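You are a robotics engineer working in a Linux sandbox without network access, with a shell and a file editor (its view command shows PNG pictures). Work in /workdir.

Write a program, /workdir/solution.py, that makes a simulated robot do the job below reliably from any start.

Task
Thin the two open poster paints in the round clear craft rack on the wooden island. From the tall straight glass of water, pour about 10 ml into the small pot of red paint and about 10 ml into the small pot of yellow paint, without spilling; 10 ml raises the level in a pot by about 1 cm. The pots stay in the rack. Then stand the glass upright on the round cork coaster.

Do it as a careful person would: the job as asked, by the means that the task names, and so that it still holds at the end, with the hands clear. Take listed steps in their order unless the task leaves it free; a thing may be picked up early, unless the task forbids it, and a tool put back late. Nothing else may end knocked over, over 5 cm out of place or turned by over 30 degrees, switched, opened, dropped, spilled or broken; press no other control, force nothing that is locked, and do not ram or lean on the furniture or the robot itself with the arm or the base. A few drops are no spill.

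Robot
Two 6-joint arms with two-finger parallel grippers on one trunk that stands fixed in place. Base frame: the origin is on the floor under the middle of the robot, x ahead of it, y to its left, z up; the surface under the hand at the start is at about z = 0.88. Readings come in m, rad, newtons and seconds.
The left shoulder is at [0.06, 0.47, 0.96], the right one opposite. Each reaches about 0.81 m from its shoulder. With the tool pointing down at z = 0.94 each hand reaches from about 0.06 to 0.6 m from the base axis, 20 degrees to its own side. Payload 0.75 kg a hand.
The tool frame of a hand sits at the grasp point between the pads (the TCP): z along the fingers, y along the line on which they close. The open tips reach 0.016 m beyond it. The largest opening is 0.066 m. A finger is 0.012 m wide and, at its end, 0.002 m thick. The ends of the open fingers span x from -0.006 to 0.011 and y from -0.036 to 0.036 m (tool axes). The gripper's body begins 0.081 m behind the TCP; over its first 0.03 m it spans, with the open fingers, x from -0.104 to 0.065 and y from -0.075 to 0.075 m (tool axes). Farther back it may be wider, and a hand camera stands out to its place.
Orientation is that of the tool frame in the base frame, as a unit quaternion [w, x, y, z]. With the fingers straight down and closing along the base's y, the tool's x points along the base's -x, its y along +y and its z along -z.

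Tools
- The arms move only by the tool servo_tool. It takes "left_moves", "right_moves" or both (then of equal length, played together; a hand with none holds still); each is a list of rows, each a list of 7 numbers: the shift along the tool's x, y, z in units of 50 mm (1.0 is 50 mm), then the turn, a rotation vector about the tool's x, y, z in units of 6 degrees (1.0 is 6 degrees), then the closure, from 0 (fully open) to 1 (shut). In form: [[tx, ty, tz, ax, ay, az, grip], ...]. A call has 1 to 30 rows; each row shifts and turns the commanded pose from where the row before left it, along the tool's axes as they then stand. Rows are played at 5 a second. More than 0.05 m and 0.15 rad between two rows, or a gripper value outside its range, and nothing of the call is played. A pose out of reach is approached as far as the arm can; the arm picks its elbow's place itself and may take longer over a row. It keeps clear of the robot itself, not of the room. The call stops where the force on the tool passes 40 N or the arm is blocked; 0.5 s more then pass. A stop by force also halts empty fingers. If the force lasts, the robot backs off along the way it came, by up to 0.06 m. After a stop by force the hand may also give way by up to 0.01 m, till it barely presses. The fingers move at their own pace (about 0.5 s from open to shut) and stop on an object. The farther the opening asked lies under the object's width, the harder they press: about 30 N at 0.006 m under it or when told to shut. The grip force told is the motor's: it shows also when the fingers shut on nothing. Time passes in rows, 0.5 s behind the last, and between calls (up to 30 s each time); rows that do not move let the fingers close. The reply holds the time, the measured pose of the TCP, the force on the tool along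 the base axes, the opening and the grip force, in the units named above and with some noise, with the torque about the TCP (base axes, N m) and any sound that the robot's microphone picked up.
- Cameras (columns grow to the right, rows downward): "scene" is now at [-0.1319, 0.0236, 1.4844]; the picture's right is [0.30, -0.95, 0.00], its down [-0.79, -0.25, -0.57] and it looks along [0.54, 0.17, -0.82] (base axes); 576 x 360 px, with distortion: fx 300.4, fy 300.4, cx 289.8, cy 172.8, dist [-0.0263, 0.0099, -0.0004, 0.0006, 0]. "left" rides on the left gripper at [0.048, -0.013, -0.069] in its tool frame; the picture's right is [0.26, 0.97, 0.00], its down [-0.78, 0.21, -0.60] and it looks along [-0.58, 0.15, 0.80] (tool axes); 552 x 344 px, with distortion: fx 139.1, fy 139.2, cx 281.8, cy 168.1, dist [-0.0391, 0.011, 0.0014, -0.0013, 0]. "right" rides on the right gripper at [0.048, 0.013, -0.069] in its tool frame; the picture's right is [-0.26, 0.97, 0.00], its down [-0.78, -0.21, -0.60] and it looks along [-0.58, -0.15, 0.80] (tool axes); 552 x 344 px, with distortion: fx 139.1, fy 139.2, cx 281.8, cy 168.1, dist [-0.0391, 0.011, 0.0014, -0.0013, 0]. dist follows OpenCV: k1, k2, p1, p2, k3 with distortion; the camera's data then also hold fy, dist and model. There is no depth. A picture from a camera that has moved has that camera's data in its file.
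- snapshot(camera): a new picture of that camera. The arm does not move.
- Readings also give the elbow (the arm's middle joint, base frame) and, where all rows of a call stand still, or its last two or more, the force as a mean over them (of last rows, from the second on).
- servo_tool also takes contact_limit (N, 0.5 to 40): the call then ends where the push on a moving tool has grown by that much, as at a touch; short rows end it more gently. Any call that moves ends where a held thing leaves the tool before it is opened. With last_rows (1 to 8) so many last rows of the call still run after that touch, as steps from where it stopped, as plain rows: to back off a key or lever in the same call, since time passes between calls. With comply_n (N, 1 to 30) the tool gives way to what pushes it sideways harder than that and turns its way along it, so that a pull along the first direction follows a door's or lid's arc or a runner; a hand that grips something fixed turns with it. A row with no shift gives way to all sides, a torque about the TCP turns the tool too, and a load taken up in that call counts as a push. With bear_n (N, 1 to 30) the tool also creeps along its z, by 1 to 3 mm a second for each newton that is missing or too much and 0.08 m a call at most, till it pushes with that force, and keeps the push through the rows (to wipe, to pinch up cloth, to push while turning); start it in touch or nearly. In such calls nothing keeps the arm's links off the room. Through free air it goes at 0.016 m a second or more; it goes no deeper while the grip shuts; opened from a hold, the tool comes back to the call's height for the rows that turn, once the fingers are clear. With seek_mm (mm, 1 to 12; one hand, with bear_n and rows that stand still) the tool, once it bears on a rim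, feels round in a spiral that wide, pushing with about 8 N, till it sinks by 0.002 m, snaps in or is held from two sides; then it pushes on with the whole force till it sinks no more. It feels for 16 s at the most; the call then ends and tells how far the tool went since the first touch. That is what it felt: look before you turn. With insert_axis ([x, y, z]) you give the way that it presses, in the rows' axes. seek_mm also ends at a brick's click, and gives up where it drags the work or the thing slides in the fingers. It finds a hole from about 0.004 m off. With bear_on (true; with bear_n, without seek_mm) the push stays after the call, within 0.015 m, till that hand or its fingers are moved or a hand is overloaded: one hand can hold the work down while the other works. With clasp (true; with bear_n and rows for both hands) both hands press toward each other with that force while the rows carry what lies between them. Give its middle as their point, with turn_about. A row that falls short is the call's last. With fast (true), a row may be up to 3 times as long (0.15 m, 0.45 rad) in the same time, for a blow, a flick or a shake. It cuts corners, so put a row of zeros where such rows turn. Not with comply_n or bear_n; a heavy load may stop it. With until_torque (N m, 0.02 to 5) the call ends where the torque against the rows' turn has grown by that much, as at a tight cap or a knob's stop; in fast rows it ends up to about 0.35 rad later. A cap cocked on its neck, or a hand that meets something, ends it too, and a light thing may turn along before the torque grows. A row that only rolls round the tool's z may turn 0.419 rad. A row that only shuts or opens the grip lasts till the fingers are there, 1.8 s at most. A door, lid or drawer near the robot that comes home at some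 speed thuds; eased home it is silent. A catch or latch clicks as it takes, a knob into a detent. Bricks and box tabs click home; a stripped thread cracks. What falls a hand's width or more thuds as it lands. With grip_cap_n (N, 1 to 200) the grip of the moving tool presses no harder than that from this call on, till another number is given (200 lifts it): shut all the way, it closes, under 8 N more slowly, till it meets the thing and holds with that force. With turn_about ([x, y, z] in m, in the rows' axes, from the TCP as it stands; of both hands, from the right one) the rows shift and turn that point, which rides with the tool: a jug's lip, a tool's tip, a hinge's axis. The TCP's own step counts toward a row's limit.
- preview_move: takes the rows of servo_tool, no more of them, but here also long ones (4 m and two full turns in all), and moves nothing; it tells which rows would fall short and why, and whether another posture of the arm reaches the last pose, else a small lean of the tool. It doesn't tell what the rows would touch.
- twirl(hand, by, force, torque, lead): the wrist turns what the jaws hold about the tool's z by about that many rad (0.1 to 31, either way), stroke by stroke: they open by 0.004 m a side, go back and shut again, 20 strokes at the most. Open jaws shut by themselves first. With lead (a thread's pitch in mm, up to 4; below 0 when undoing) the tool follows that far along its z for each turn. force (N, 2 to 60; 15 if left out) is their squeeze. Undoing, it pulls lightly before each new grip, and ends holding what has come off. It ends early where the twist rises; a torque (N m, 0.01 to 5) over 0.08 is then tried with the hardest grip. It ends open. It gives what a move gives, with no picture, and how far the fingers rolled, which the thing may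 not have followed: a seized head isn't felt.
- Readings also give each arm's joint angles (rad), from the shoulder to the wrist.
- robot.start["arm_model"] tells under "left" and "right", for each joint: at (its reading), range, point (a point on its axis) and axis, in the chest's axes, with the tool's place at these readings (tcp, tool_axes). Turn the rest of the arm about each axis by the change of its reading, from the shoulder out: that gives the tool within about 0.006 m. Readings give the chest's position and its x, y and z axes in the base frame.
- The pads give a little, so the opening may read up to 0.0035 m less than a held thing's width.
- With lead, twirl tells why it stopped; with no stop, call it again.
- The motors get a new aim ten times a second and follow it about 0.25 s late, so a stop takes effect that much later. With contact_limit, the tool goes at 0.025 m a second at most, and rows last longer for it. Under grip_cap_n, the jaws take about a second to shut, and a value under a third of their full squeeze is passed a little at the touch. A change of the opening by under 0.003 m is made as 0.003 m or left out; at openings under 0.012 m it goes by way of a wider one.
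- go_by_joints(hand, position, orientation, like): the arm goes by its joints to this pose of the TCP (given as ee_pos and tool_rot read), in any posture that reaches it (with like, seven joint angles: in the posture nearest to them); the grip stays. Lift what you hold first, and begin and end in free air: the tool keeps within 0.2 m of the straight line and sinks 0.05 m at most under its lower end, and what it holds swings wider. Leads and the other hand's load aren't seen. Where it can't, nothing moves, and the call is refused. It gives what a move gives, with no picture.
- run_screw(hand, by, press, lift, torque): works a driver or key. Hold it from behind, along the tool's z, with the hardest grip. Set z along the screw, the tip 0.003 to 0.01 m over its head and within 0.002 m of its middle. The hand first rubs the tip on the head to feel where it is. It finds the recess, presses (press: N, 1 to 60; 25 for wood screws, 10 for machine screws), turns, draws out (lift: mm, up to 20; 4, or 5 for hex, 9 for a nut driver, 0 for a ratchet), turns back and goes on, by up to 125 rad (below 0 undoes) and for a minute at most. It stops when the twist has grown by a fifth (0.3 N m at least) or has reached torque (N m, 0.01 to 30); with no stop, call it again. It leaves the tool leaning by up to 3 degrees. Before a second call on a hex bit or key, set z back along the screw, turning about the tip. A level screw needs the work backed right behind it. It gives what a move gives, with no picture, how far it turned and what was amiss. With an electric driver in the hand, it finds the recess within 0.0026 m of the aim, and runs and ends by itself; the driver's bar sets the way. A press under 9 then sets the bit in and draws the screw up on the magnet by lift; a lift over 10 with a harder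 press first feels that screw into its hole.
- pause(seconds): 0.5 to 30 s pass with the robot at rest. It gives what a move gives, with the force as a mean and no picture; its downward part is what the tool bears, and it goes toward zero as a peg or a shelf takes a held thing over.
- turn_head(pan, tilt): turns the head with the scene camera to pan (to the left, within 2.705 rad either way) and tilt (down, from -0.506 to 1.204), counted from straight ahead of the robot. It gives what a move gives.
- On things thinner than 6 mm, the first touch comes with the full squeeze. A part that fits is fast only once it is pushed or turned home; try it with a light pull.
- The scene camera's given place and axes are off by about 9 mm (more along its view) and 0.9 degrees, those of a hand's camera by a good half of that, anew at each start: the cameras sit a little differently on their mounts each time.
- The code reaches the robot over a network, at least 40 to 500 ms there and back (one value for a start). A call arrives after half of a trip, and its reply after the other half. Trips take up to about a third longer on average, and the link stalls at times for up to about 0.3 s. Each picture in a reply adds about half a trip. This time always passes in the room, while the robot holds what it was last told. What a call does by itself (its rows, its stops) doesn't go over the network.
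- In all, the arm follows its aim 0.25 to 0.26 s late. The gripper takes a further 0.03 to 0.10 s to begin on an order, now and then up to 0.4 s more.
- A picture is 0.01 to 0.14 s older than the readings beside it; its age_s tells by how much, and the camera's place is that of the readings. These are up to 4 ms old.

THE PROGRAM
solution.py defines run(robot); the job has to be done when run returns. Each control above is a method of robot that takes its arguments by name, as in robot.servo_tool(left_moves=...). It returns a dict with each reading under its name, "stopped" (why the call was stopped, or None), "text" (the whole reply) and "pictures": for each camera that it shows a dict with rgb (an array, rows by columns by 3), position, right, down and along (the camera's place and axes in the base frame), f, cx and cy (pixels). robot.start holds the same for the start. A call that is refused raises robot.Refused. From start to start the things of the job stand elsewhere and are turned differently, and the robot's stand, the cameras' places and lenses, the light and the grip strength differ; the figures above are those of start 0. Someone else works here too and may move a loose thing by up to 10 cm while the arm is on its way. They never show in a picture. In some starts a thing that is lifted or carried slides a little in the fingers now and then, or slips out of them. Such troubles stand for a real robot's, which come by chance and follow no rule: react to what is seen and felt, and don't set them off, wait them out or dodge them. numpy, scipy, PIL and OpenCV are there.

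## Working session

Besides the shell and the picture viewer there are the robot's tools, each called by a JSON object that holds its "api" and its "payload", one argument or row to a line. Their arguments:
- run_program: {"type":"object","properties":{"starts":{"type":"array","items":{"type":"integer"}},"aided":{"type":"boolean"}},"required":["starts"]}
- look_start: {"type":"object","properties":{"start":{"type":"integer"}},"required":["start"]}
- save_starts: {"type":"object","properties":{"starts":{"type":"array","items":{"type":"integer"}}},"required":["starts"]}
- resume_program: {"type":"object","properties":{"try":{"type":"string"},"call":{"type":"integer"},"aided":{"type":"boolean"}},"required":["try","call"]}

Start 0 reads:
t: 0.0
left_ee_pos: [0.2633, 0.1224, 1.1504]
left_tool_rot: [-0.003, 0.001, 1.0, 0.005]
left_ft_force: [0.4, 0.3, 0.2]
left_ft_torque: [0.03, 0.05, 0.03]
left_finger_gap: 0.066
left_gripper_force: 0.0
left_joint angles: [1.042, 0.232, 0.0, 0.958, 0.0, 1.965, 1.038]
left_elbow: [0.1242, 0.3612, 1.2379]
right_ee_pos: [0.2726, -0.1002, 1.1502]
right_tool_rot: [-0.003, 0.0, 1.0, -0.005]
right_ft_force: [0.1, 0.4, 0.6]
right_ft_torque: [0.03, 0.0, 0.04]
right_finger_gap: 0.066
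right_gripper_force: 0.0
right_joint angles: [1.051, 0.346, 0.0, 0.785, -0.002, 2.023, 1.049]
right_elbow: [0.1379, -0.3329, 1.2219]
chest position: [-0.0001, 0.0, 0.96]
chest axes: [[1.0, -0.0002, 0.0], [0.0002, 1.0, 0.0], [0.0, 0.0, 1.0]]
head pan, tilt: [0.304, 0.969]
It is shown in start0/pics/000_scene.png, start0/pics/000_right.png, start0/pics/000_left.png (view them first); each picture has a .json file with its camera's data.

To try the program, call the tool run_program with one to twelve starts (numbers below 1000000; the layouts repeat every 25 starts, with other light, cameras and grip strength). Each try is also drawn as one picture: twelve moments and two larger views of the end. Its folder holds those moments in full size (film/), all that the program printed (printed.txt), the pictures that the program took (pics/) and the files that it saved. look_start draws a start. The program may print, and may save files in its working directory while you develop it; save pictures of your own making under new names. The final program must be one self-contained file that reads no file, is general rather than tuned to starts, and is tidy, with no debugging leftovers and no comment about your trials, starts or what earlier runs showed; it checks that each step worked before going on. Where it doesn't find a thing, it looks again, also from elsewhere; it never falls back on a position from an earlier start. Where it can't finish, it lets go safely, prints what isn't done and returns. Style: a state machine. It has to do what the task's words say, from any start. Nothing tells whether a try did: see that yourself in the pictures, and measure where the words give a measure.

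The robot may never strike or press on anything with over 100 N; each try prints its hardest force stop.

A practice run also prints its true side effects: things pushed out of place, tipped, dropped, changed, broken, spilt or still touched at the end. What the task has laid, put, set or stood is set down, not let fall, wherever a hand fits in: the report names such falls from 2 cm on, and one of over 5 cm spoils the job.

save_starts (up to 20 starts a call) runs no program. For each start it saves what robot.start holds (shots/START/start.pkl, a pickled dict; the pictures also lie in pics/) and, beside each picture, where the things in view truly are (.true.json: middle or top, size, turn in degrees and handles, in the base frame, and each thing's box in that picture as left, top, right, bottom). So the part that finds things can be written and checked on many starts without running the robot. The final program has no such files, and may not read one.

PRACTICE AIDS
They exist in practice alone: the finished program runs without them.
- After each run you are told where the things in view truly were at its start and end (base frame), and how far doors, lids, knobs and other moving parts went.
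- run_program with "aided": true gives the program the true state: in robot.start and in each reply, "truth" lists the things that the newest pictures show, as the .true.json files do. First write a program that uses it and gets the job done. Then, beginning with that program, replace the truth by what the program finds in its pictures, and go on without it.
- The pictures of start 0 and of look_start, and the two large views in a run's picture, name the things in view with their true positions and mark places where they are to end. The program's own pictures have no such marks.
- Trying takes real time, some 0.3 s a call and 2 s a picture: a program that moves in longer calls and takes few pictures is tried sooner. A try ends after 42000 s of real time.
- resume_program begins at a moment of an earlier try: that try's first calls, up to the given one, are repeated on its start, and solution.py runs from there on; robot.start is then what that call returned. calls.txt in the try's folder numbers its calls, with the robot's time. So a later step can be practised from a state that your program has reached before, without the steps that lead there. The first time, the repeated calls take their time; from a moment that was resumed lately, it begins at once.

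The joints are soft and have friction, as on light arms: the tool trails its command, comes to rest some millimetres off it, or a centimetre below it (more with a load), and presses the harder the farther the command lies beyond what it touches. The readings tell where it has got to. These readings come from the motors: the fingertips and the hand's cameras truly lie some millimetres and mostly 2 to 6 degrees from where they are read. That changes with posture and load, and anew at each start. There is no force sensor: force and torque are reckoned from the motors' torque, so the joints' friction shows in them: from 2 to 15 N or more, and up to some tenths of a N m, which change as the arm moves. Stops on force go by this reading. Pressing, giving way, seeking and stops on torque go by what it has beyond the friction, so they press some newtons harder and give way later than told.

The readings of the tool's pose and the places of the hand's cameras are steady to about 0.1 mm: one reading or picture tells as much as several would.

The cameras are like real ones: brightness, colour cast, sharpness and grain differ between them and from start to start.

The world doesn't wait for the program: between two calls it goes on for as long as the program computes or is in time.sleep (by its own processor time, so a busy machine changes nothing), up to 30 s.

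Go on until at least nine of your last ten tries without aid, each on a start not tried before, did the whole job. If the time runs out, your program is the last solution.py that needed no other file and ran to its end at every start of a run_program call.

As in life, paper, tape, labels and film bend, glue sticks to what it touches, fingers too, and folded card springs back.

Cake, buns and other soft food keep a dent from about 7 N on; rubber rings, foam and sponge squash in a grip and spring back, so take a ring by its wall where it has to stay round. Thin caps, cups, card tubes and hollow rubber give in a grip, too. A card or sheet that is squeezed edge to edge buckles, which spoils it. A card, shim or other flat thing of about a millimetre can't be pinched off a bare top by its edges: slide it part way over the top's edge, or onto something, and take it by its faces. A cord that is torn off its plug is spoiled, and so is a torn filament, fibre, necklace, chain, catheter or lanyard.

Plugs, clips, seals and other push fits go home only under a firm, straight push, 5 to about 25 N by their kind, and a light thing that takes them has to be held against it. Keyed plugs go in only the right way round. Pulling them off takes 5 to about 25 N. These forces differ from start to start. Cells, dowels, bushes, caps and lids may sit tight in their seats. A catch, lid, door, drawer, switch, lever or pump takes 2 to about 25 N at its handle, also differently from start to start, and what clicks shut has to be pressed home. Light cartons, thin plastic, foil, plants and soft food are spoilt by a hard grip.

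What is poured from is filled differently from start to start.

```bash
cd /workdir; ls -laR . | head -50; cat start0/pics/*.json; nproc; python3 -c "import cv2, numpy, scipy; print(cv2.__version__, numpy.__version__, scipy.__version__)"
```

```text
.:
total 16
drwxr-xr-x  4 agent agent 4096 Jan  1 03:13 .
drwxr-xr-x 22 root  root  4096 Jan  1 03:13 ..
drwxr-xr-x  2 agent agent 4096 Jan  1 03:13 pics
drwxr-xr-x  3 agent agent 4096 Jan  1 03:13 start0

./pics:
total 8
drwxr-xr-x 2 agent agent 4096 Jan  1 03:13 .
drwxr-xr-x 4 agent agent 4096 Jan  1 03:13 ..

./start0:
total 12
drwxr-xr-x 3 agent agent 4096 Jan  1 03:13 .
drwxr-xr-x 4 agent agent 4096 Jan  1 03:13 ..
drwxr-xr-x 2 agent agent 4096 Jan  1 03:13 pics

./start0/pics:
total 848
drwxr-xr-x 2 agent agent   4096 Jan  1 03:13 .
drwxr-xr-x 3 agent agent   4096 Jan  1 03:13 ..
-rw-r--r-- 1 agent agent    273 Jan  1  1970 000_left.json
-rw-r--r-- 1 agent agent 268239 Jan  1  1970 000_left.png
-rw-r--r-- 1 agent agent    274 Jan  1  1970 000_right.json
-rw-r--r-- 1 agent agent 263102 Jan  1  1970 000_right.png
-rw-r--r-- 1 agent agent    278 Jan  1  1970 000_scene.json
-rw-r--r-- 1 agent agent 309287 Jan  1  1970 000_scene.png
{"position": [0.2163, 0.1088, 1.2206], "right": [-0.2539, 0.9671, 0.0107], "down": [0.7793, 0.198, 0.5946], "along": [0.573, 0.1594, -0.804], "f": 139.1, "cx": 281.8, "cy": 168.1, "fy": 139.2, "dist": [-0.0391, 0.011, 0.0014, -0.0013, 0], "model": "radial", "age_s": 0.021}{"position": [0.2253, -0.0858, 1.22], "right": [0.2571, 0.9663, -0.0127], "down": [0.778, -0.1991, 0.5958], "along": [0.5732, -0.1631, -0.803], "f": 139.1, "cx": 281.8, "cy": 168.1, "fy": 139.2, "dist": [-0.0391, 0.011, 0.0014, -0.0013, 0], "model": "radial", "age_s": 0.03}{"position": [-0.1319, 0.0236, 1.4844], "right": [0.2993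, -0.9542, 0.0], "down": [-0.7865, -0.2467, -0.5662], "along": [0.5403, 0.1694, -0.8243], "f": 300.4, "cx": 289.8, "cy": 172.8, "fy": 300.4, "dist": [-0.0263, 0.0099, -0.0004, 0.0006, 0], "model": "radial", "age_s": 0.028}2
4.12.0 2.3.5 1.16.1
```

View /workdir/start0/pics/000_scene.png

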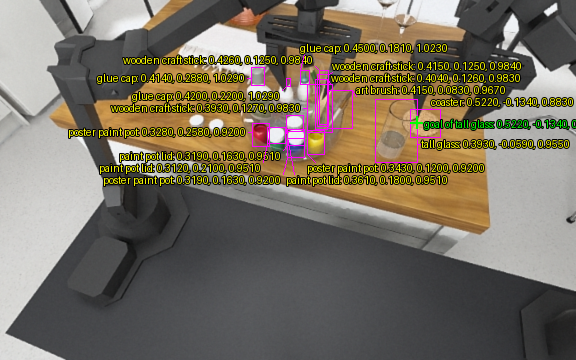

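View /workdir/start0/pics/000_left.png

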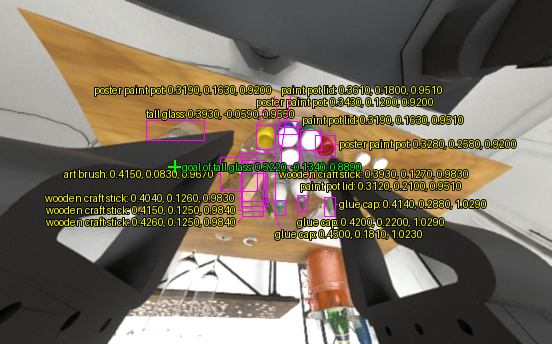

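View /workdir/start0/pics/000_right.png

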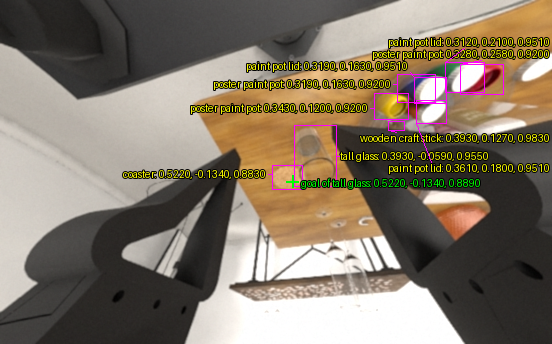

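{"api": "save_starts", "payload": {
  "starts": [0,1,2,3,4,5,6,7,8,9,10,11,12,13,14,15,16,17,18,19]
}}

```text
shots/0: start.pkl, pics/000_scene.true.json, pics/000_right.true.json, pics/000_left.true.json
shots/1: start.pkl, pics/000_scene.true.json, pics/000_right.true.json, pics/000_left.true.json
shots/2: start.pkl, pics/000_scene.true.json, pics/000_right.true.json, pics/000_left.true.json
shots/3: start.pkl, pics/000_scene.true.json, pics/000_right.true.json, pics/000_left.true.json
shots/4: start.pkl, pics/000_scene.true.json, pics/000_right.true.json, pics/000_left.true.json
shots/5: start.pkl, pics/000_scene.true.json, pics/000_right.true.json, pics/000_left.true.json
shots/6: start.pkl, pics/000_scene.true.json, pics/000_right.true.json, pics/000_left.true.json
shots/7: start.pkl, pics/000_scene.true.json, pics/000_right.true.json, pics/000_left.true.json
shots/8: start.pkl, pics/000_scene.true.json, pics/000_right.true.json, pics/000_left.true.json
shots/9: start.pkl, pics/000_scene.true.json, pics/000_right.true.json, pics/000_left.true.json
shots/10: start.pkl, pics/000_scene.true.json, pics/000_right.true.json, pics/000_left.true.json
shots/11: start.pkl, pics/000_scene.true.json, pics/000_right.true.json, pics/000_left.true.json
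shots/12: start.pkl, pics/000_scene.true.json, pics/000_right.true.json, pics/000_left.true.json
shots/13: start.pkl, pics/000_scene.true.json, pics/000_right.true.json, pics/000_left.true.json
shots/14: start.pkl, pics/000_scene.true.json, pics/000_right.true.json, pics/000_left.true.json
shots/15: start.pkl, pics/000_scene.true.json, pics/000_right.true.json, pics/000_left.true.json
shots/16: start.pkl, pics/000_scene.true.json, pics/000_right.true.json, pics/000_left.true.json
shots/17: start.pkl, pics/000_scene.true.json, pics/000_right.true.json, pics/000_left.true.json
shots/18: start.pkl, pics/000_scene.true.json, pics/000_right.true.json, pics/000_left.true.json
shots/19: start.pkl, pics/000_scene.true.json, pics/000_right.true.json, pics/000_left.true.json
```

```bash
cd /workdir; ls -R . | head -60
```

```text
.:
pics
shots
start0

./pics:

./shots:
0
1
10
11
12
13
14
15
16
17
18
19
2
3
4
5
6
7
8
9

./shots/0:
pics
start.pkl

./shots/0/pics:
000_left.json
000_left.png
000_left.true.json
000_right.json
000_right.png
000_right.true.json
000_scene.json
000_scene.png
000_scene.true.json

./shots/1:
pics
start.pkl

./shots/1/pics:
000_left.json
000_left.png
000_left.true.json
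000_right.json
000_right.png
000_right.true.json
000_scene.json
000_scene.png
000_scene.true.json

./shots/10:
```

```bash
cd /workdir; cat shots/0/pics/000_scene.true.json; echo; python3 -c "
import pickle
d=pickle.load(open('shots/0/start.pkl','rb'))
for k,v in d.items():
    if k=='pictures':
        for c,p in v.items(): print(c,{a:(b if a!='rgb' else b.shape) for a,b in p.items()})
    else: print(k,v)
"
```

```text
{"time_s": 0.0, "things": [{"name": "tall glass", "centre": [0.393, -0.059, 0.955], "size": [0.064, 0.062, 0.15], "yaw": 12.0, "tilt": 0, "foot_top_z": [0.88, 1.03], "box": [375, 99, 417, 162]}, {"name": "poster paint pot", "centre": [0.328, 0.258, 0.92], "size": [0.041, 0.041, 0.047], "yaw": -90.0, "tilt": 0, "foot_top_z": [0.897, 0.944], "box": [252, 123, 269, 146]}, {"name": "poster paint pot", "centre": [0.343, 0.12, 0.92], "size": [0.041, 0.041, 0.047], "yaw": -90.0, "tilt": 0, "foot_top_z": [0.897, 0.944], "box": [307, 130, 324, 154]}, {"name": "coaster", "centre": [0.522, -0.134, 0.883], "size": [0.1, 0.1, 0.006], "yaw": 153.0, "tilt": 0, "foot_top_z": [0.88, 0.886], "box": [410, 109, 440, 137]}, {"name": "paint pot lid", "centre": [0.319, 0.163, 0.951], "size": [0.039, 0.039, 0.013], "yaw": -90.0, "tilt": 0, "foot_top_z": [0.944, 0.957], "box": [287, 129, 304, 145]}, {"name": "wooden craft stick", "centre": [0.393, 0.127, 0.983], "size": [0.018, 0.002, 0.175], "yaw": -90.0, "tilt": 14, "foot_top_z": [0.895, 1.07], "box": [307, 84, 332, 132]}, {"name": "wooden craft stick", "centre": [0.404, 0.126, 0.983], "size": [0.018, 0.002, 0.175], "yaw": -90.0, "tilt": 11, "foot_top_z": [0.896, 1.071], "box": [315, 79, 327, 129]}, {"name": "paint pot lid", "centre": [0.312, 0.21, 0.951], "size": [0.039, 0.039, 0.013], "yaw": -90.0, "tilt": 0, "foot_top_z":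 [0.944, 0.957], "box": [267, 127, 285, 143]}, {"name": "glue cap", "centre": [0.42, 0.22, 1.029], "size": [0.022, 0.022, 0.028], "yaw": -90.0, "tilt": 0, "foot_top_z": [1.015, 1.043], "box": [286, 78, 290, 86]}, {"name": "wooden craft stick", "centre": [0.415, 0.125, 0.984], "size": [0.018, 0.002, 0.175], "yaw": -90.0, "tilt": 9, "foot_top_z": [0.896, 1.071], "box": [317, 74, 328, 126]}, {"name": "paint pot lid", "centre": [0.361, 0.18, 0.951], "size": [0.039, 0.039, 0.013], "yaw": -90.0, "tilt": 0, "foot_top_z": [0.944, 0.957], "box": [286, 115, 303, 131]}, {"name": "wooden craft stick", "centre": [0.426, 0.125, 0.984], "size": [0.018, 0.002, 0.175], "yaw": -90.0, "tilt": 7, "foot_top_z": [0.896, 1.072], "box": [319, 70, 328, 124]}, {"name": "glue cap", "centre": [0.45, 0.181, 1.023], "size": [0.022, 0.022, 0.028], "yaw": -90.0, "tilt": 0, "foot_top_z": [1.009, 1.037], "box": [300, 70, 309, 84]}, {"name": "art brush", "centre": [0.415, 0.083, 0.967], "size": [0.01, 0.01, 0.146], "yaw": -90.0, "tilt": 18, "foot_top_z": [0.896, 1.038], "box": [327, 90, 352, 128]}, {"name": "poster paint pot", "centre": [0.319, 0.163, 0.92], "size": [0.041, 0.041, 0.047], "yaw": -90.0, "tilt": 0, "foot_top_z": [0.897, 0.944], "box": [287, 138, 304, 157]}, {"name": "glue cap", "centre": [0.414, 0.288, 1.029], "size": [0.029, 0.029, 0.033], "yaw": -90.0, "tilt": 0, "foot_top_z": [1.012, 1.045], "box": [251, 67, 264, 85]}]}
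stopped None
text t: 0.0
left_ee_pos: [0.2633, 0.1224, 1.1504]
left_tool_rot: [-0.003, 0.001, 1.0, 0.005]
left_ft_force: [0.4, 0.3, 0.2]
left_ft_torque: [0.03, 0.05, 0.03]
left_finger_gap: 0.066
left_gripper_force: 0.0
left_joint angles: [1.042, 0.232, 0.0, 0.958, 0.0, 1.965, 1.038]
left_elbow: [0.1242, 0.3612, 1.2379]
right_ee_pos: [0.2726, -0.1002, 1.1502]
right_tool_rot: [-0.003, 0.0, 1.0, -0.005]
right_ft_force: [0.1, 0.4, 0.6]
right_ft_torque: [0.03, 0.0, 0.04]
right_finger_gap: 0.066
right_gripper_force: 0.0
right_joint angles: [1.051, 0.346, 0.0, 0.785, -0.002, 2.023, 1.049]
right_elbow: [0.1379, -0.3329, 1.2219]
chest position: [-0.0001, 0.0, 0.96]
chest axes: [[1.0, -0.0002, 0.0], [0.0002, 1.0, 0.0], [0.0, 0.0, 1.0]]
head pan, tilt: [0.304, 0.969]
t 0.0
left_ee_pos [0.2633, 0.1224, 1.1504]
left_tool_rot [-0.003, 0.001, 1.0, 0.005]
left_ft_force [0.4, 0.3, 0.2]
left_ft_torque [0.03, 0.05, 0.03]
left_finger_gap 0.066
left_gripper_force 0.0
left_joint angles [1.042, 0.232, 0.0, 0.958, 0.0, 1.965, 1.038]
left_elbow [0.1242, 0.3612, 1.2379]
right_ee_pos [0.2726, -0.1002, 1.1502]
right_tool_rot [-0.003, 0.0, 1.0, -0.005]
right_ft_force [0.1, 0.4, 0.6]
right_ft_torque [0.03, 0.0, 0.04]
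right_finger_gap 0.066
right_gripper_force 0.0
right_joint angles [1.051, 0.346, 0.0, 0.785, -0.002, 2.023, 1.049]
right_elbow [0.1379, -0.3329, 1.2219]
chest position [-0.0001, 0.0, 0.96]
chest axes [[1.0, -0.0002, 0.0], [0.0002, 1.0, 0.0], [0.0, 0.0, 1.0]]
head pan, tilt [0.304, 0.969]
scene {'position': array([-0.1319,  0.0236,  1.4844]), 'right': array([ 0.2993, -0.9542,  0.    ]), 'down': array([-0.7865, -0.2467, -0.5662]), 'along': array([ 0.5403,  0.1694, -0.8243]), 'f': 300.4, 'cx': 289.8, 'cy': 172.8, 'fy': 300.4, 'dist': array([-0.0263,  0.0099, -0.0004,  0.0006,  0.    ]), 'model': 'radial', 'age_s': 0.028, 'rgb': (360, 576, 3)}
right {'position': array([ 0.2253, -0.0858,  1.22  ]), 'right': array([ 0.2571,  0.9663, -0.0127]), 'down': array([ 0.778 , -0.1991,  0.5958]), 'along': array([ 0.5732, -0.1631, -0.803 ]), 'f': 139.1, 'cx': 281.8, 'cy': 168.1, 'fy': 139.2, 'dist': array([-0.0391,  0.011 ,  0.0014, -0.0013,  0.    ]), 'model': 'radial', 'age_s': 0.03, 'rgb': (344, 552, 3)}
left {'position': array([0.2163, 0.1088, 1.2206]), 'right': array([-0.2539,  0.9671,  0.0107]), 'down': array([0.7793, 0.198 , 0.5946]), 'along': array([ 0.573 ,  0.1594, -0.804 ]), 'f': 139.1, 'cx': 281.8, 'cy': 168.1, 'fy': 139.2, 'dist': array([-0.0391,  0.011 ,  0.0014, -0.0013,  0.    ]), 'model': 'radial', 'age_s': 0.021, 'rgb': (344, 552, 3)}
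arm_model {'left': {'at': [1.04161, 0.23126, 0.0, 0.95784, -0.00035, 1.96489, 1.03917], 'range': [[-3.05433, 3.05433], [-1.81514, 1.22173], [0.0, 0.0], [0.03491, 3.10669], [-3.05433, 3.05433], [-1.8326, 2.19911], [-3.05433, 3.05433]], 'point': [[0.06, 0.47, -0.048], [0.06, 0.47, 0.0], [0.06, 0.47, 0.0], [0.124, 0.3606, 0.2784], [0.2177, 0.2004, 0.3529], [0.2646, 0.1203, 0.3901], [0.2639, 0.1214, 0.2854]], 'axis': [[0.0, 0.0, -1.0], [0.8632, 0.5049, 0.0], [0.0, 0.0, 0.0], [0.8632, 0.5049, 0.0], [-0.4686, 0.8011, -0.3725], [0.8631, 0.505, 0.0003], [0.006, -0.0109, 0.9999]], 'slides': [False, False, False, False, False, False, False], 'tcp': [0.2634, 0.1225, 0.1904], 'tool_axes': [[-1.0, 0.0015, 0.0053], [0.0015, 0.9999, 0.0109], [-0.0052, 0.0109, -0.9999]]}, 'right': {'at': [1.04999, 0.34558, 0.0, 0.7854, -0.00087, 2.02301, 1.04929], 'range': [[-3.05433, 3.05433], [-1.81514, 1.22173], [0.0, 0.0], [0.03491, 3.10669], [-3.05433, 3.05433], [-1.8326, 2.19911], [-3.05433, 3.05433]], 'point': [[0.06, -0.47, -0.0481], [0.06, -0.47, 0.0], [0.06, -0.47, 0.0], [0.1384, -0.3333, 0.2621], [0.2285, -0.1763, 0.3473], [0.2735, -0.0978, 0.3898], [0.273, -0.099, 0.2851]], 'axis': [[0.0, 0.0, 1.0], [-0.8674, 0.4976, 0.0], [0.0, 0.0, 0.0], [-0.8674, 0.4976, 0.0], [0.4503, 0.7848, 0.4258], [-0.8672, 0.498, -0.0008], [-0.0054, -0.0111, -0.9999]], 'slides': [False, False, False, False, False, False, False], 'tcp': [0.2725, -0.1, 0.1901], 'tool_axes': [[-1.0, 0.0006, 0.0046], [0.0006, 0.9999, -0.0111], [-0.0046, -0.0111, -0.9999]]}}
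```

{"api": "save_starts", "payload": {
  "starts": [20,21,22,23,24]
}}

```text
shots/20: start.pkl, pics/000_scene.true.json, pics/000_right.true.json, pics/000_left.true.json
shots/21: start.pkl, pics/000_scene.true.json, pics/000_right.true.json, pics/000_left.true.json
shots/22: start.pkl, pics/000_scene.true.json, pics/000_right.true.json, pics/000_left.true.json
shots/23: start.pkl, pics/000_scene.true.json, pics/000_right.true.json, pics/000_left.true.json
shots/24: start.pkl, pics/000_scene.true.json, pics/000_right.true.json, pics/000_left.true.json
```

```bash
cd /workdir; mkdir -p dev; cat > dev/mont.py <<'E'
import pickle, numpy as np, cv2, json
ims=[]
for s in range(25):
    d=pickle.load(open(f'shots/{s}/start.pkl','rb'))
    im=d['pictures']['scene']['rgb'][:,:,::-1].copy()
    cv2.putText(im,str(s),(5,20),0,0.7,(0,0,255),2)
    ims.append(im)
    th={}
    for c in ['scene','left','right']:
        for t in json.load(open(f'shots/{s}/pics/000_{c}.true.json'))['things']:
            th[(t['name'],tuple(t['centre']))]=t
    print(s, d['head pan, tilt'], d['left_ee_pos'], d['right_ee_pos'], d['chest position'])
    for (n,c),t in sorted(th.items()):
        if n in('tall glass','coaster','poster paint pot') or n not in ('wooden craft stick','glue cap','paint pot lid','art brush'): print('    ',n,c,t['size'],t['yaw'],t['foot_top_z'])
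for k in range(0,25,9):
    sub=ims[k:k+9]
    while len(sub)<9: sub.append(np.zeros_like(ims[0]))
    cv2.imwrite(f'dev/m{k//9}.png',np.vstack([np.hstack(sub[i:i+3]) for i in (0,3,6)]))
E
python3 dev/mont.py
```

```text
0 [0.304, 0.969] [0.2633, 0.1224, 1.1504] [0.2726, -0.1002, 1.1502] [-0.0001, 0.0, 0.96]
     coaster (0.522, -0.134, 0.883) [0.1, 0.1, 0.006] 153.0 [0.88, 0.886]
     poster paint pot (0.319, 0.163, 0.92) [0.041, 0.041, 0.047] -90.0 [0.897, 0.944]
     poster paint pot (0.328, 0.258, 0.92) [0.041, 0.041, 0.047] -90.0 [0.897, 0.944]
     poster paint pot (0.343, 0.12, 0.92) [0.041, 0.041, 0.047] -90.0 [0.897, 0.944]
     tall glass (0.393, -0.059, 0.955) [0.064, 0.062, 0.15] 12.0 [0.88, 1.03]
1 [-0.143, 0.925] [0.2572, 0.1341, 1.1504] [0.2735, -0.0975, 1.1498] [0.0001, -0.0, 0.96]
     coaster (0.617, -0.213, 0.883) [0.1, 0.1, 0.006] -10.0 [0.88, 0.886]
     poster paint pot (0.312, 0.16, 0.92) [0.041, 0.041, 0.047] -90.0 [0.897, 0.944]
     poster paint pot (0.319, 0.113, 0.92) [0.041, 0.041, 0.047] -90.0 [0.897, 0.944]
     poster paint pot (0.328, 0.208, 0.92) [0.041, 0.041, 0.047] -90.0 [0.897, 0.944]
     poster paint pot (0.343, 0.07, 0.92) [0.041, 0.041, 0.047] -90.0 [0.897, 0.944]
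     tall glass (0.435, -0.085, 0.955) [0.064, 0.062, 0.15] 63.0 [0.88, 1.03]
2 [-0.105, 0.771] [0.2551, 0.1376, 1.1522] [0.279, -0.0804, 1.1512] [-0.0, 0.0002, 0.96]
     coaster (0.584, -0.081, 0.883) [0.1, 0.1, 0.006] -68.0 [0.88, 0.886]
     poster paint pot (0.381, 0.21, 0.92) [0.041, 0.041, 0.047] -90.0 [0.897, 0.944]
     poster paint pot (0.388, 0.163, 0.92) [0.041, 0.041, 0.047] -90.0 [0.897, 0.944]
     poster paint pot (0.412, 0.12, 0.92) [0.041, 0.041, 0.047] -90.0 [0.897, 0.944]
     poster paint pot (0.414, 0.268, 0.92) [0.041, 0.041, 0.047] 80.0 [0.897, 0.944]
     poster paint pot (0.429, 0.18, 0.92) [0.041, 0.041, 0.047] -90.0 [0.897, 0.944]
     tall glass (0.389, 0.021, 0.955) [0.064, 0.062, 0.15] -131.0 [0.88, 1.03]
3 [-0.157, 0.906] [0.2779, 0.0844, 1.1491] [0.2753, -0.2235, 1.1761] [-0.0, 0.0, 0.9601]
     coaster (0.664, -0.212, 0.883) [0.1, 0.1, 0.006] 24.0 [0.88, 0.886]
     poster paint pot (0.362, 0.089, 0.92) [0.041, 0.041, 0.047] -90.0 [0.897, 0.944]
     poster paint pot (0.369, 0.042, 0.92) [0.041, 0.041, 0.047] -90.0 [0.897, 0.944]
     poster paint pot (0.378, 0.137, 0.92) [0.041, 0.041, 0.047] -90.0 [0.897, 0.944]
     poster paint pot (0.393, -0.001, 0.92) [0.041, 0.041, 0.047] -90.0 [0.897, 0.944]
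     poster paint pot (0.41, 0.059, 0.92) [0.041, 0.041, 0.047] -90.0 [0.897, 0.944]
     tall glass (0.454, -0.276, 0.955) [0.064, 0.062, 0.15] -28.0 [0.88, 1.03]
4 [-0.414, 0.707] [0.3008, 0.4703, 1.1849] [0.2951, -0.2963, 1.1868] [-0.0, 0.0, 0.96]
     coaster (0.536, -0.334, 0.883) [0.1, 0.1, 0.006] -131.0 [0.88, 0.886]
     green pencil (0.51, -0.132, 0.971) [0.007, 0.008, 0.156] -90.0 [0.897, 1.045]
     poster paint pot (0.369, -0.112, 0.92) [0.041, 0.041, 0.047] -90.0 [0.897, 0.944]
     poster paint pot (0.378, -0.017, 0.92) [0.041, 0.041, 0.047] -90.0 [0.897, 0.944]
     poster paint pot (0.393, -0.155, 0.92) [0.041, 0.041, 0.047] -90.0 [0.897, 0.944]
     tall glass (0.283, -0.252, 0.955) [0.064, 0.062, 0.15] -48.0 [0.88, 1.03]
5 [0.038, 0.859] [0.2668, 0.1151, 1.1498] [0.2665, -0.1142, 1.1509] [-0.0001, -0.0001, 0.96]
     coaster (0.586, -0.15, 0.883) [0.1, 0.1, 0.006] -67.0 [0.88, 0.886]
     poster paint pot (0.362, 0.121, 0.92) [0.041, 0.041, 0.047] -90.0 [0.897, 0.944]
     poster paint pot (0.369, 0.074, 0.92) [0.041, 0.041, 0.047] -90.0 [0.897, 0.944]
     poster paint pot (0.378, 0.169, 0.92) [0.041, 0.041, 0.047] -90.0 [0.897, 0.944]
     poster paint pot (0.393, 0.031, 0.92) [0.041, 0.041, 0.047] -90.0 [0.897, 0.944]
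     poster paint pot (0.411, 0.091, 0.92) [0.041, 0.041, 0.047] -90.0 [0.897, 0.944]
     tall glass (0.327, -0.089, 0.955) [0.064, 0.062, 0.15] -71.0 [0.88, 1.03]
6 [-0.089, 0.84] [0.2751, 0.0929, 1.1495] [0.2568, -0.135, 1.151] [-0.0002, -0.0001, 0.96]
     coaster (0.546, -0.25, 0.883) [0.1, 0.1, 0.006] 37.0 [0.88, 0.886]
     poster paint pot (0.434, 0.11, 0.92) [0.041, 0.041, 0.047] -90.0 [0.897, 0.944]
     poster paint pot (0.441, 0.063, 0.92) [0.041, 0.041, 0.047] -90.0 [0.897, 0.944]
     poster paint pot (0.45, 0.158, 0.92) [0.041, 0.041, 0.047] -90.0 [0.897, 0.944]
     poster paint pot (0.465, 0.02, 0.92) [0.041, 0.041, 0.047] -90.0 [0.897, 0.944]
     poster paint pot (0.482, 0.08, 0.92) [0.041, 0.041, 0.047] -90.0 [0.897, 0.944]
     tall glass (0.591, -0.107, 0.955) [0.064, 0.062, 0.15] -136.0 [0.88, 1.03]
7 [-0.077, 0.808] [0.3002, 0.4702, 1.1581] [0.3098, -0.2813, 1.1519] [-0.0001, -0.0001, 0.9602]
     coaster (0.594, -0.267, 0.883) [0.1, 0.1, 0.006] 170.0 [0.88, 0.886]
     green pencil (0.51, -0.035, 0.971) [0.007, 0.008, 0.156] -90.0 [0.897, 1.045]
     poster paint pot (0.369, -0.015, 0.92) [0.041, 0.041, 0.047] -90.0 [0.897, 0.944]
     poster paint pot (0.378, 0.08, 0.92) [0.041, 0.041, 0.047] -90.0 [0.897, 0.944]
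     poster paint pot (0.393, -0.058, 0.92) [0.041, 0.041, 0.047] -90.0 [0.897, 0.944]
     tall glass (0.475, -0.211, 0.955) [0.064, 0.062, 0.15] -56.0 [0.88, 1.03]
8 [-0.222, 0.73] [0.3004, 0.4696, 1.1583] [0.3316, -0.4753, 1.1523] [-0.0, 0.0001, 0.9601]
     coaster (0.518, -0.376, 0.883) [0.1, 0.1, 0.006] -148.0 [0.88, 0.886]
     green pencil (0.46, -0.146, 0.971) [0.007, 0.008, 0.156] -90.0 [0.897, 1.045]
     green pencil (0.474, -0.151, 0.968) [0.007, 0.008, 0.156] -90.0 [0.897, 1.04]
     poster paint pot (0.328, -0.031, 0.92) [0.041, 0.041, 0.047] -90.0 [0.897, 0.944]
     poster paint pot (0.343, -0.169, 0.92) [0.041, 0.041, 0.047] -90.0 [0.897, 0.944]
     tall glass (0.365, -0.331, 0.955) [0.064, 0.062, 0.15] -114.0 [0.88, 1.03]
9 [-0.159, 0.935] [0.3003, 0.47, 1.1578] [0.2709, -0.2287, 1.1519] [-0.0001, -0.0001, 0.9599]
     coaster (0.599, -0.369, 0.883) [0.1, 0.1, 0.006] 61.0 [0.88, 0.886]
     green pencil (0.467, -0.007, 0.971) [0.007, 0.008, 0.156] -90.0 [0.897, 1.045]
     poster paint pot (0.326, 0.013, 0.92) [0.041, 0.041, 0.047] -90.0 [0.897, 0.944]
     poster paint pot (0.335, 0.108, 0.92) [0.041, 0.041, 0.047] -90.0 [0.897, 0.944]
     poster paint pot (0.35, -0.03, 0.92) [0.041, 0.041, 0.047] -90.0 [0.897, 0.944]
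     tall glass (0.483, -0.159, 0.955) [0.064, 0.062, 0.15] -110.0 [0.88, 1.03]
10 [-0.154, 0.806] [0.2624, 0.1244, 1.1506] [0.2759, -0.0901, 1.1499] [0.0001, -0.0001, 0.96]
     coaster (0.598, -0.169, 0.883) [0.1, 0.1, 0.006] 24.0 [0.88, 0.886]
     poster paint pot (0.377, 0.16, 0.92) [0.041, 0.041, 0.047] -90.0 [0.897, 0.944]
     poster paint pot (0.384, 0.113, 0.92) [0.041, 0.041, 0.047] -90.0 [0.897, 0.944]
     poster paint pot (0.393, 0.208, 0.92) [0.041, 0.041, 0.047] -90.0 [0.897, 0.944]
     poster paint pot (0.408, 0.07, 0.92) [0.041, 0.041, 0.047] -90.0 [0.897, 0.944]
     poster paint pot (0.426, 0.13, 0.92) [0.041, 0.041, 0.047] -90.0 [0.897, 0.944]
     tall glass (0.437, -0.053, 0.955) [0.064, 0.062, 0.15] 92.0 [0.88, 1.03]
11 [-0.363, 0.88] [0.3004, 0.4697, 1.1586] [0.3174, -0.2733, 1.1513] [-0.0001, 0.0001, 0.96]
     coaster (0.698, -0.268, 0.883) [0.1, 0.1, 0.006] 28.0 [0.88, 0.886]
     green pencil (0.554, -0.057, 0.971) [0.007, 0.008, 0.156] -90.0 [0.897, 1.045]
     poster paint pot (0.413, -0.037, 0.92) [0.041, 0.041, 0.047] -90.0 [0.897, 0.944]
     poster paint pot (0.422, 0.058, 0.92) [0.041, 0.041, 0.047] -90.0 [0.897, 0.944]
     poster paint pot (0.437, -0.08, 0.92) [0.041, 0.041, 0.047] -90.0 [0.897, 0.944]
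     tall glass (0.484, -0.294, 0.955) [0.064, 0.062, 0.15] 134.0 [0.88, 1.03]
12 [-0.466, 0.754] [0.3008, 0.4704, 1.1577] [0.2543, -0.3328, 1.2099] [-0.0001, 0.0001, 0.9601]
     coaster (0.462, -0.392, 0.883) [0.1, 0.1, 0.006] -79.0 [0.88, 0.886]
     green pencil (0.46, -0.116, 0.971) [0.007, 0.008, 0.156] -90.0 [0.897, 1.045]
     poster paint pot (0.319, -0.096, 0.92) [0.041, 0.041, 0.047] -90.0 [0.897, 0.944]
     poster paint pot (0.328, -0.001, 0.92) [0.041, 0.041, 0.047] -90.0 [0.897, 0.944]
     poster paint pot (0.343, -0.139, 0.92) [0.041, 0.041, 0.047] -90.0 [0.897, 0.944]
     tall glass (0.297, -0.317, 0.955) [0.064, 0.062, 0.15] -170.0 [0.88, 1.03]
13 [-0.091, 0.653] [0.282, 0.0682, 1.1492] [0.2642, -0.1198, 1.1506] [-0.0, -0.0001, 0.9601]
     coaster (0.634, -0.211, 0.883) [0.1, 0.1, 0.006] -128.0 [0.88, 0.886]
     poster paint pot (0.408, 0.11, 0.92) [0.041, 0.041, 0.047] -90.0 [0.897, 0.944]
     poster paint pot (0.415, 0.063, 0.92) [0.041, 0.041, 0.047] -90.0 [0.897, 0.944]
     poster paint pot (0.424, 0.158, 0.92) [0.041, 0.041, 0.047] -90.0 [0.897, 0.944]
     poster paint pot (0.439, 0.02, 0.92) [0.041, 0.041, 0.047] -90.0 [0.897, 0.944]
     poster paint pot (0.457, 0.08, 0.92) [0.041, 0.041, 0.047] -90.0 [0.897, 0.944]
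     tall glass (0.379, -0.195, 0.955) [0.064, 0.062, 0.15] 18.0 [0.88, 1.03]
14 [-0.093, 0.796] [0.2747, 0.0935, 1.1506] [0.2591, -0.1305, 1.1513] [0.0002, -0.0, 0.9599]
     coaster (0.634, -0.225, 0.883) [0.1, 0.1, 0.006] 166.0 [0.88, 0.886]
     poster paint pot (0.412, 0.058, 0.92) [0.041, 0.041, 0.047] -90.0 [0.897, 0.944]
     poster paint pot (0.419, 0.011, 0.92) [0.041, 0.041, 0.047] -90.0 [0.897, 0.944]
     poster paint pot (0.43, 0.116, 0.92) [0.041, 0.041, 0.047] -94.0 [0.897, 0.944]
     poster paint pot (0.443, -0.032, 0.92) [0.041, 0.041, 0.047] -90.0 [0.897, 0.944]
     poster paint pot (0.461, 0.028, 0.92) [0.041, 0.041, 0.047] -90.0 [0.897, 0.944]
     tall glass (0.408, -0.128, 0.955) [0.064, 0.062, 0.15] -22.0 [0.88, 1.03]
15 [0.185, 0.768] [0.271, 0.1049, 1.1499] [0.2656, -0.1165, 1.1508] [0.0, 0.0001, 0.96]
     coaster (0.623, -0.194, 0.883) [0.1, 0.1, 0.006] 147.0 [0.88, 0.886]
     poster paint pot (0.323, 0.11, 0.92) [0.041, 0.041, 0.047] -90.0 [0.897, 0.944]
     poster paint pot (0.33, 0.063, 0.92) [0.041, 0.041, 0.047] -90.0 [0.897, 0.944]
     poster paint pot (0.339, 0.158, 0.92) [0.041, 0.041, 0.047] -90.0 [0.897, 0.944]
     poster paint pot (0.354, 0.02, 0.92) [0.041, 0.041, 0.047] -90.0 [0.897, 0.944]
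     tall glass (0.409, -0.142, 0.955) [0.064, 0.062, 0.15] 58.0 [0.88, 1.03]
16 [-0.225, 0.702] [0.3001, 0.4704, 1.158] [0.2953, -0.1964, 1.1515] [-0.0002, -0.0, 0.9599]
     coaster (0.714, -0.278, 0.883) [0.1, 0.1, 0.006] -136.0 [0.88, 0.886]
     poster paint pot (0.423, 0.013, 0.92) [0.041, 0.041, 0.047] -90.0 [0.897, 0.944]
     poster paint pot (0.432, 0.108, 0.92) [0.041, 0.041, 0.047] -90.0 [0.897, 0.944]
     poster paint pot (0.447, -0.03, 0.92) [0.041, 0.041, 0.047] -90.0 [0.897, 0.944]
     poster paint pot (0.465, 0.03, 0.92) [0.041, 0.041, 0.047] -90.0 [0.897, 0.944]
     tall glass (0.36, -0.232, 0.955) [0.064, 0.062, 0.15] -8.0 [0.88, 1.03]
17 [-0.093, 0.709] [0.2669, 0.1133, 1.1511] [0.2767, -0.0879, 1.1504] [-0.0, 0.0001, 0.9601]
     coaster (0.5, -0.088, 0.883) [0.1, 0.1, 0.006] -95.0 [0.88, 0.886]
     poster paint pot (0.329, 0.16, 0.92) [0.041, 0.041, 0.047] -90.0 [0.897, 0.944]
     poster paint pot (0.336, 0.113, 0.92) [0.041, 0.041, 0.047] -90.0 [0.897, 0.944]
     poster paint pot (0.36, 0.07, 0.92) [0.041, 0.041, 0.047] -90.0 [0.897, 0.944]
     poster paint pot (0.374, 0.215, 0.92) [0.041, 0.041, 0.047] 1.0 [0.897, 0.944]
     tall glass (0.349, -0.183, 0.955) [0.064, 0.062, 0.15] 106.0 [0.88, 1.03]
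18 [-0.068, 0.836] [0.3004, 0.4703, 1.1746] [0.2933, -0.3755, 1.1781] [0.0002, -0.0001, 0.9602]
     coaster (0.6, -0.347, 0.883) [0.1, 0.1, 0.006] -179.0 [0.88, 0.886]
     green pencil (0.51, -0.1, 0.971) [0.007, 0.008, 0.156] -90.0 [0.897, 1.045]
     poster paint pot (0.369, -0.08, 0.92) [0.041, 0.041, 0.047] -90.0 [0.897, 0.944]
     poster paint pot (0.378, 0.015, 0.92) [0.041, 0.041, 0.047] -90.0 [0.897, 0.944]
     poster paint pot (0.393, -0.123, 0.92) [0.041, 0.041, 0.047] -90.0 [0.897, 0.944]
     tall glass (0.361, -0.31, 0.955) [0.064, 0.062, 0.15] 104.0 [0.88, 1.03]
19 [-0.126, 0.841] [0.3001, 0.4699, 1.158] [0.2921, -0.2007, 1.1515] [0.0001, 0.0001, 0.9601]
     coaster (0.63, -0.269, 0.883) [0.1, 0.1, 0.006] -96.0 [0.88, 0.886]
     poster paint pot (0.422, 0.01, 0.92) [0.041, 0.041, 0.047] -90.0 [0.897, 0.944]
     poster paint pot (0.429, -0.037, 0.92) [0.041, 0.041, 0.047] -90.0 [0.897, 0.944]
     poster paint pot (0.438, 0.058, 0.92) [0.041, 0.041, 0.047] -90.0 [0.897, 0.944]
     poster paint pot (0.453, -0.08, 0.92) [0.041, 0.041, 0.047] -90.0 [0.897, 0.944]
     poster paint pot (0.47, -0.02, 0.92) [0.041, 0.041, 0.047] -90.0 [0.897, 0.944]
     tall glass (0.362, -0.16, 0.955) [0.064, 0.062, 0.15] 89.0 [0.88, 1.03]
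20 [-0.283, 0.724] [0.3003, 0.4704, 1.1582] [0.2743, -0.2248, 1.1517] [-0.0002, 0.0001, 0.9601]
     coaster (0.617, -0.313, 0.883) [0.1, 0.1, 0.006] 11.0 [0.88, 0.886]
     poster paint pot (0.369, -0.056, 0.92) [0.041, 0.041, 0.047] -90.0 [0.897, 0.944]
     poster paint pot (0.378, 0.039, 0.92) [0.041, 0.041, 0.047] -90.0 [0.897, 0.944]
     poster paint pot (0.393, -0.099, 0.92) [0.041, 0.041, 0.047] -90.0 [0.897, 0.944]
     tall glass (0.345, -0.248, 0.955) [0.064, 0.062, 0.15] -131.0 [0.88, 1.03]
21 [0.253, 0.845] [0.2574, 0.1347, 1.1504] [0.2673, -0.1121, 1.1504] [0.0, -0.0001, 0.96]
     coaster (0.499, -0.172, 0.883) [0.1, 0.1, 0.006] 44.0 [0.88, 0.886]
     poster paint pot (0.312, 0.16, 0.92) [0.041, 0.041, 0.047] -90.0 [0.897, 0.944]
     poster paint pot (0.319, 0.113, 0.92) [0.041, 0.041, 0.047] -90.0 [0.897, 0.944]
     poster paint pot (0.328, 0.208, 0.92) [0.041, 0.041, 0.047] -90.0 [0.897, 0.944]
     poster paint pot (0.343, 0.07, 0.92) [0.041, 0.041, 0.047] -90.0 [0.897, 0.944]
     tall glass (0.494, -0.047, 0.955) [0.064, 0.062, 0.15] -68.0 [0.88, 1.03]
22 [-0.017, 0.799] [0.2598, 0.1308, 1.1507] [0.3004, -0.4703, 1.1584] [0.0001, -0.0001, 0.96]
     coaster (0.402, -0.189, 0.883) [0.1, 0.1, 0.006] 122.0 [0.88, 0.886]
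     green pencil (0.373, 0.143, 0.971) [0.007, 0.008, 0.156] -90.0 [0.897, 1.045]
     poster paint pot (0.241, 0.258, 0.92) [0.041, 0.041, 0.047] -90.0 [0.897, 0.944]
     poster paint pot (0.256, 0.12, 0.92) [0.041, 0.041, 0.047] -90.0 [0.897, 0.944]
     tall glass (0.309, -0.003, 0.955) [0.064, 0.062, 0.15] 34.0 [0.88, 1.03]
23 [-0.204, 0.972] [0.3001, 0.4702, 1.1584] [0.3197, -0.3535, 1.152] [0.0, 0.0001, 0.9601]
     coaster (0.549, -0.272, 0.883) [0.1, 0.1, 0.006] -169.0 [0.88, 0.886]
     green pencil (0.415, -0.057, 0.971) [0.007, 0.008, 0.156] -90.0 [0.897, 1.045]
     green pencil (0.429, -0.062, 0.968) [0.007, 0.008, 0.156] -90.0 [0.897, 1.04]
     poster paint pot (0.283, 0.058, 0.92) [0.041, 0.041, 0.047] -90.0 [0.897, 0.944]
     poster paint pot (0.298, -0.08, 0.92) [0.041, 0.041, 0.047] -90.0 [0.897, 0.944]
     tall glass (0.404, -0.263, 0.955) [0.064, 0.062, 0.15] 72.0 [0.88, 1.03]
24 [0.342, 0.908] [0.2558, 0.1375, 1.1522] [0.3005, -0.47, 1.1583] [0.0001, 0.0, 0.9602]
     coaster (0.469, -0.15, 0.883) [0.1, 0.1, 0.006] 43.0 [0.88, 0.886]
     poster paint pot (0.443, 0.21, 0.92) [0.041, 0.041, 0.047] -90.0 [0.897, 0.944]
     poster paint pot (0.45, 0.163, 0.92) [0.041, 0.041, 0.047] -90.0 [0.897, 0.944]
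     poster paint pot (0.474, 0.12, 0.92) [0.041, 0.041, 0.047] -90.0 [0.897, 0.944]
     poster paint pot (0.486, 0.269, 0.92) [0.041, 0.041, 0.047] -82.0 [0.897, 0.944]
     poster paint pot (0.491, 0.18, 0.92) [0.041, 0.041, 0.047] -90.0 [0.897, 0.944]
     tall glass (0.441, -0.027, 0.955) [0.064, 0.062, 0.15] 92.0 [0.88, 1.03]
```

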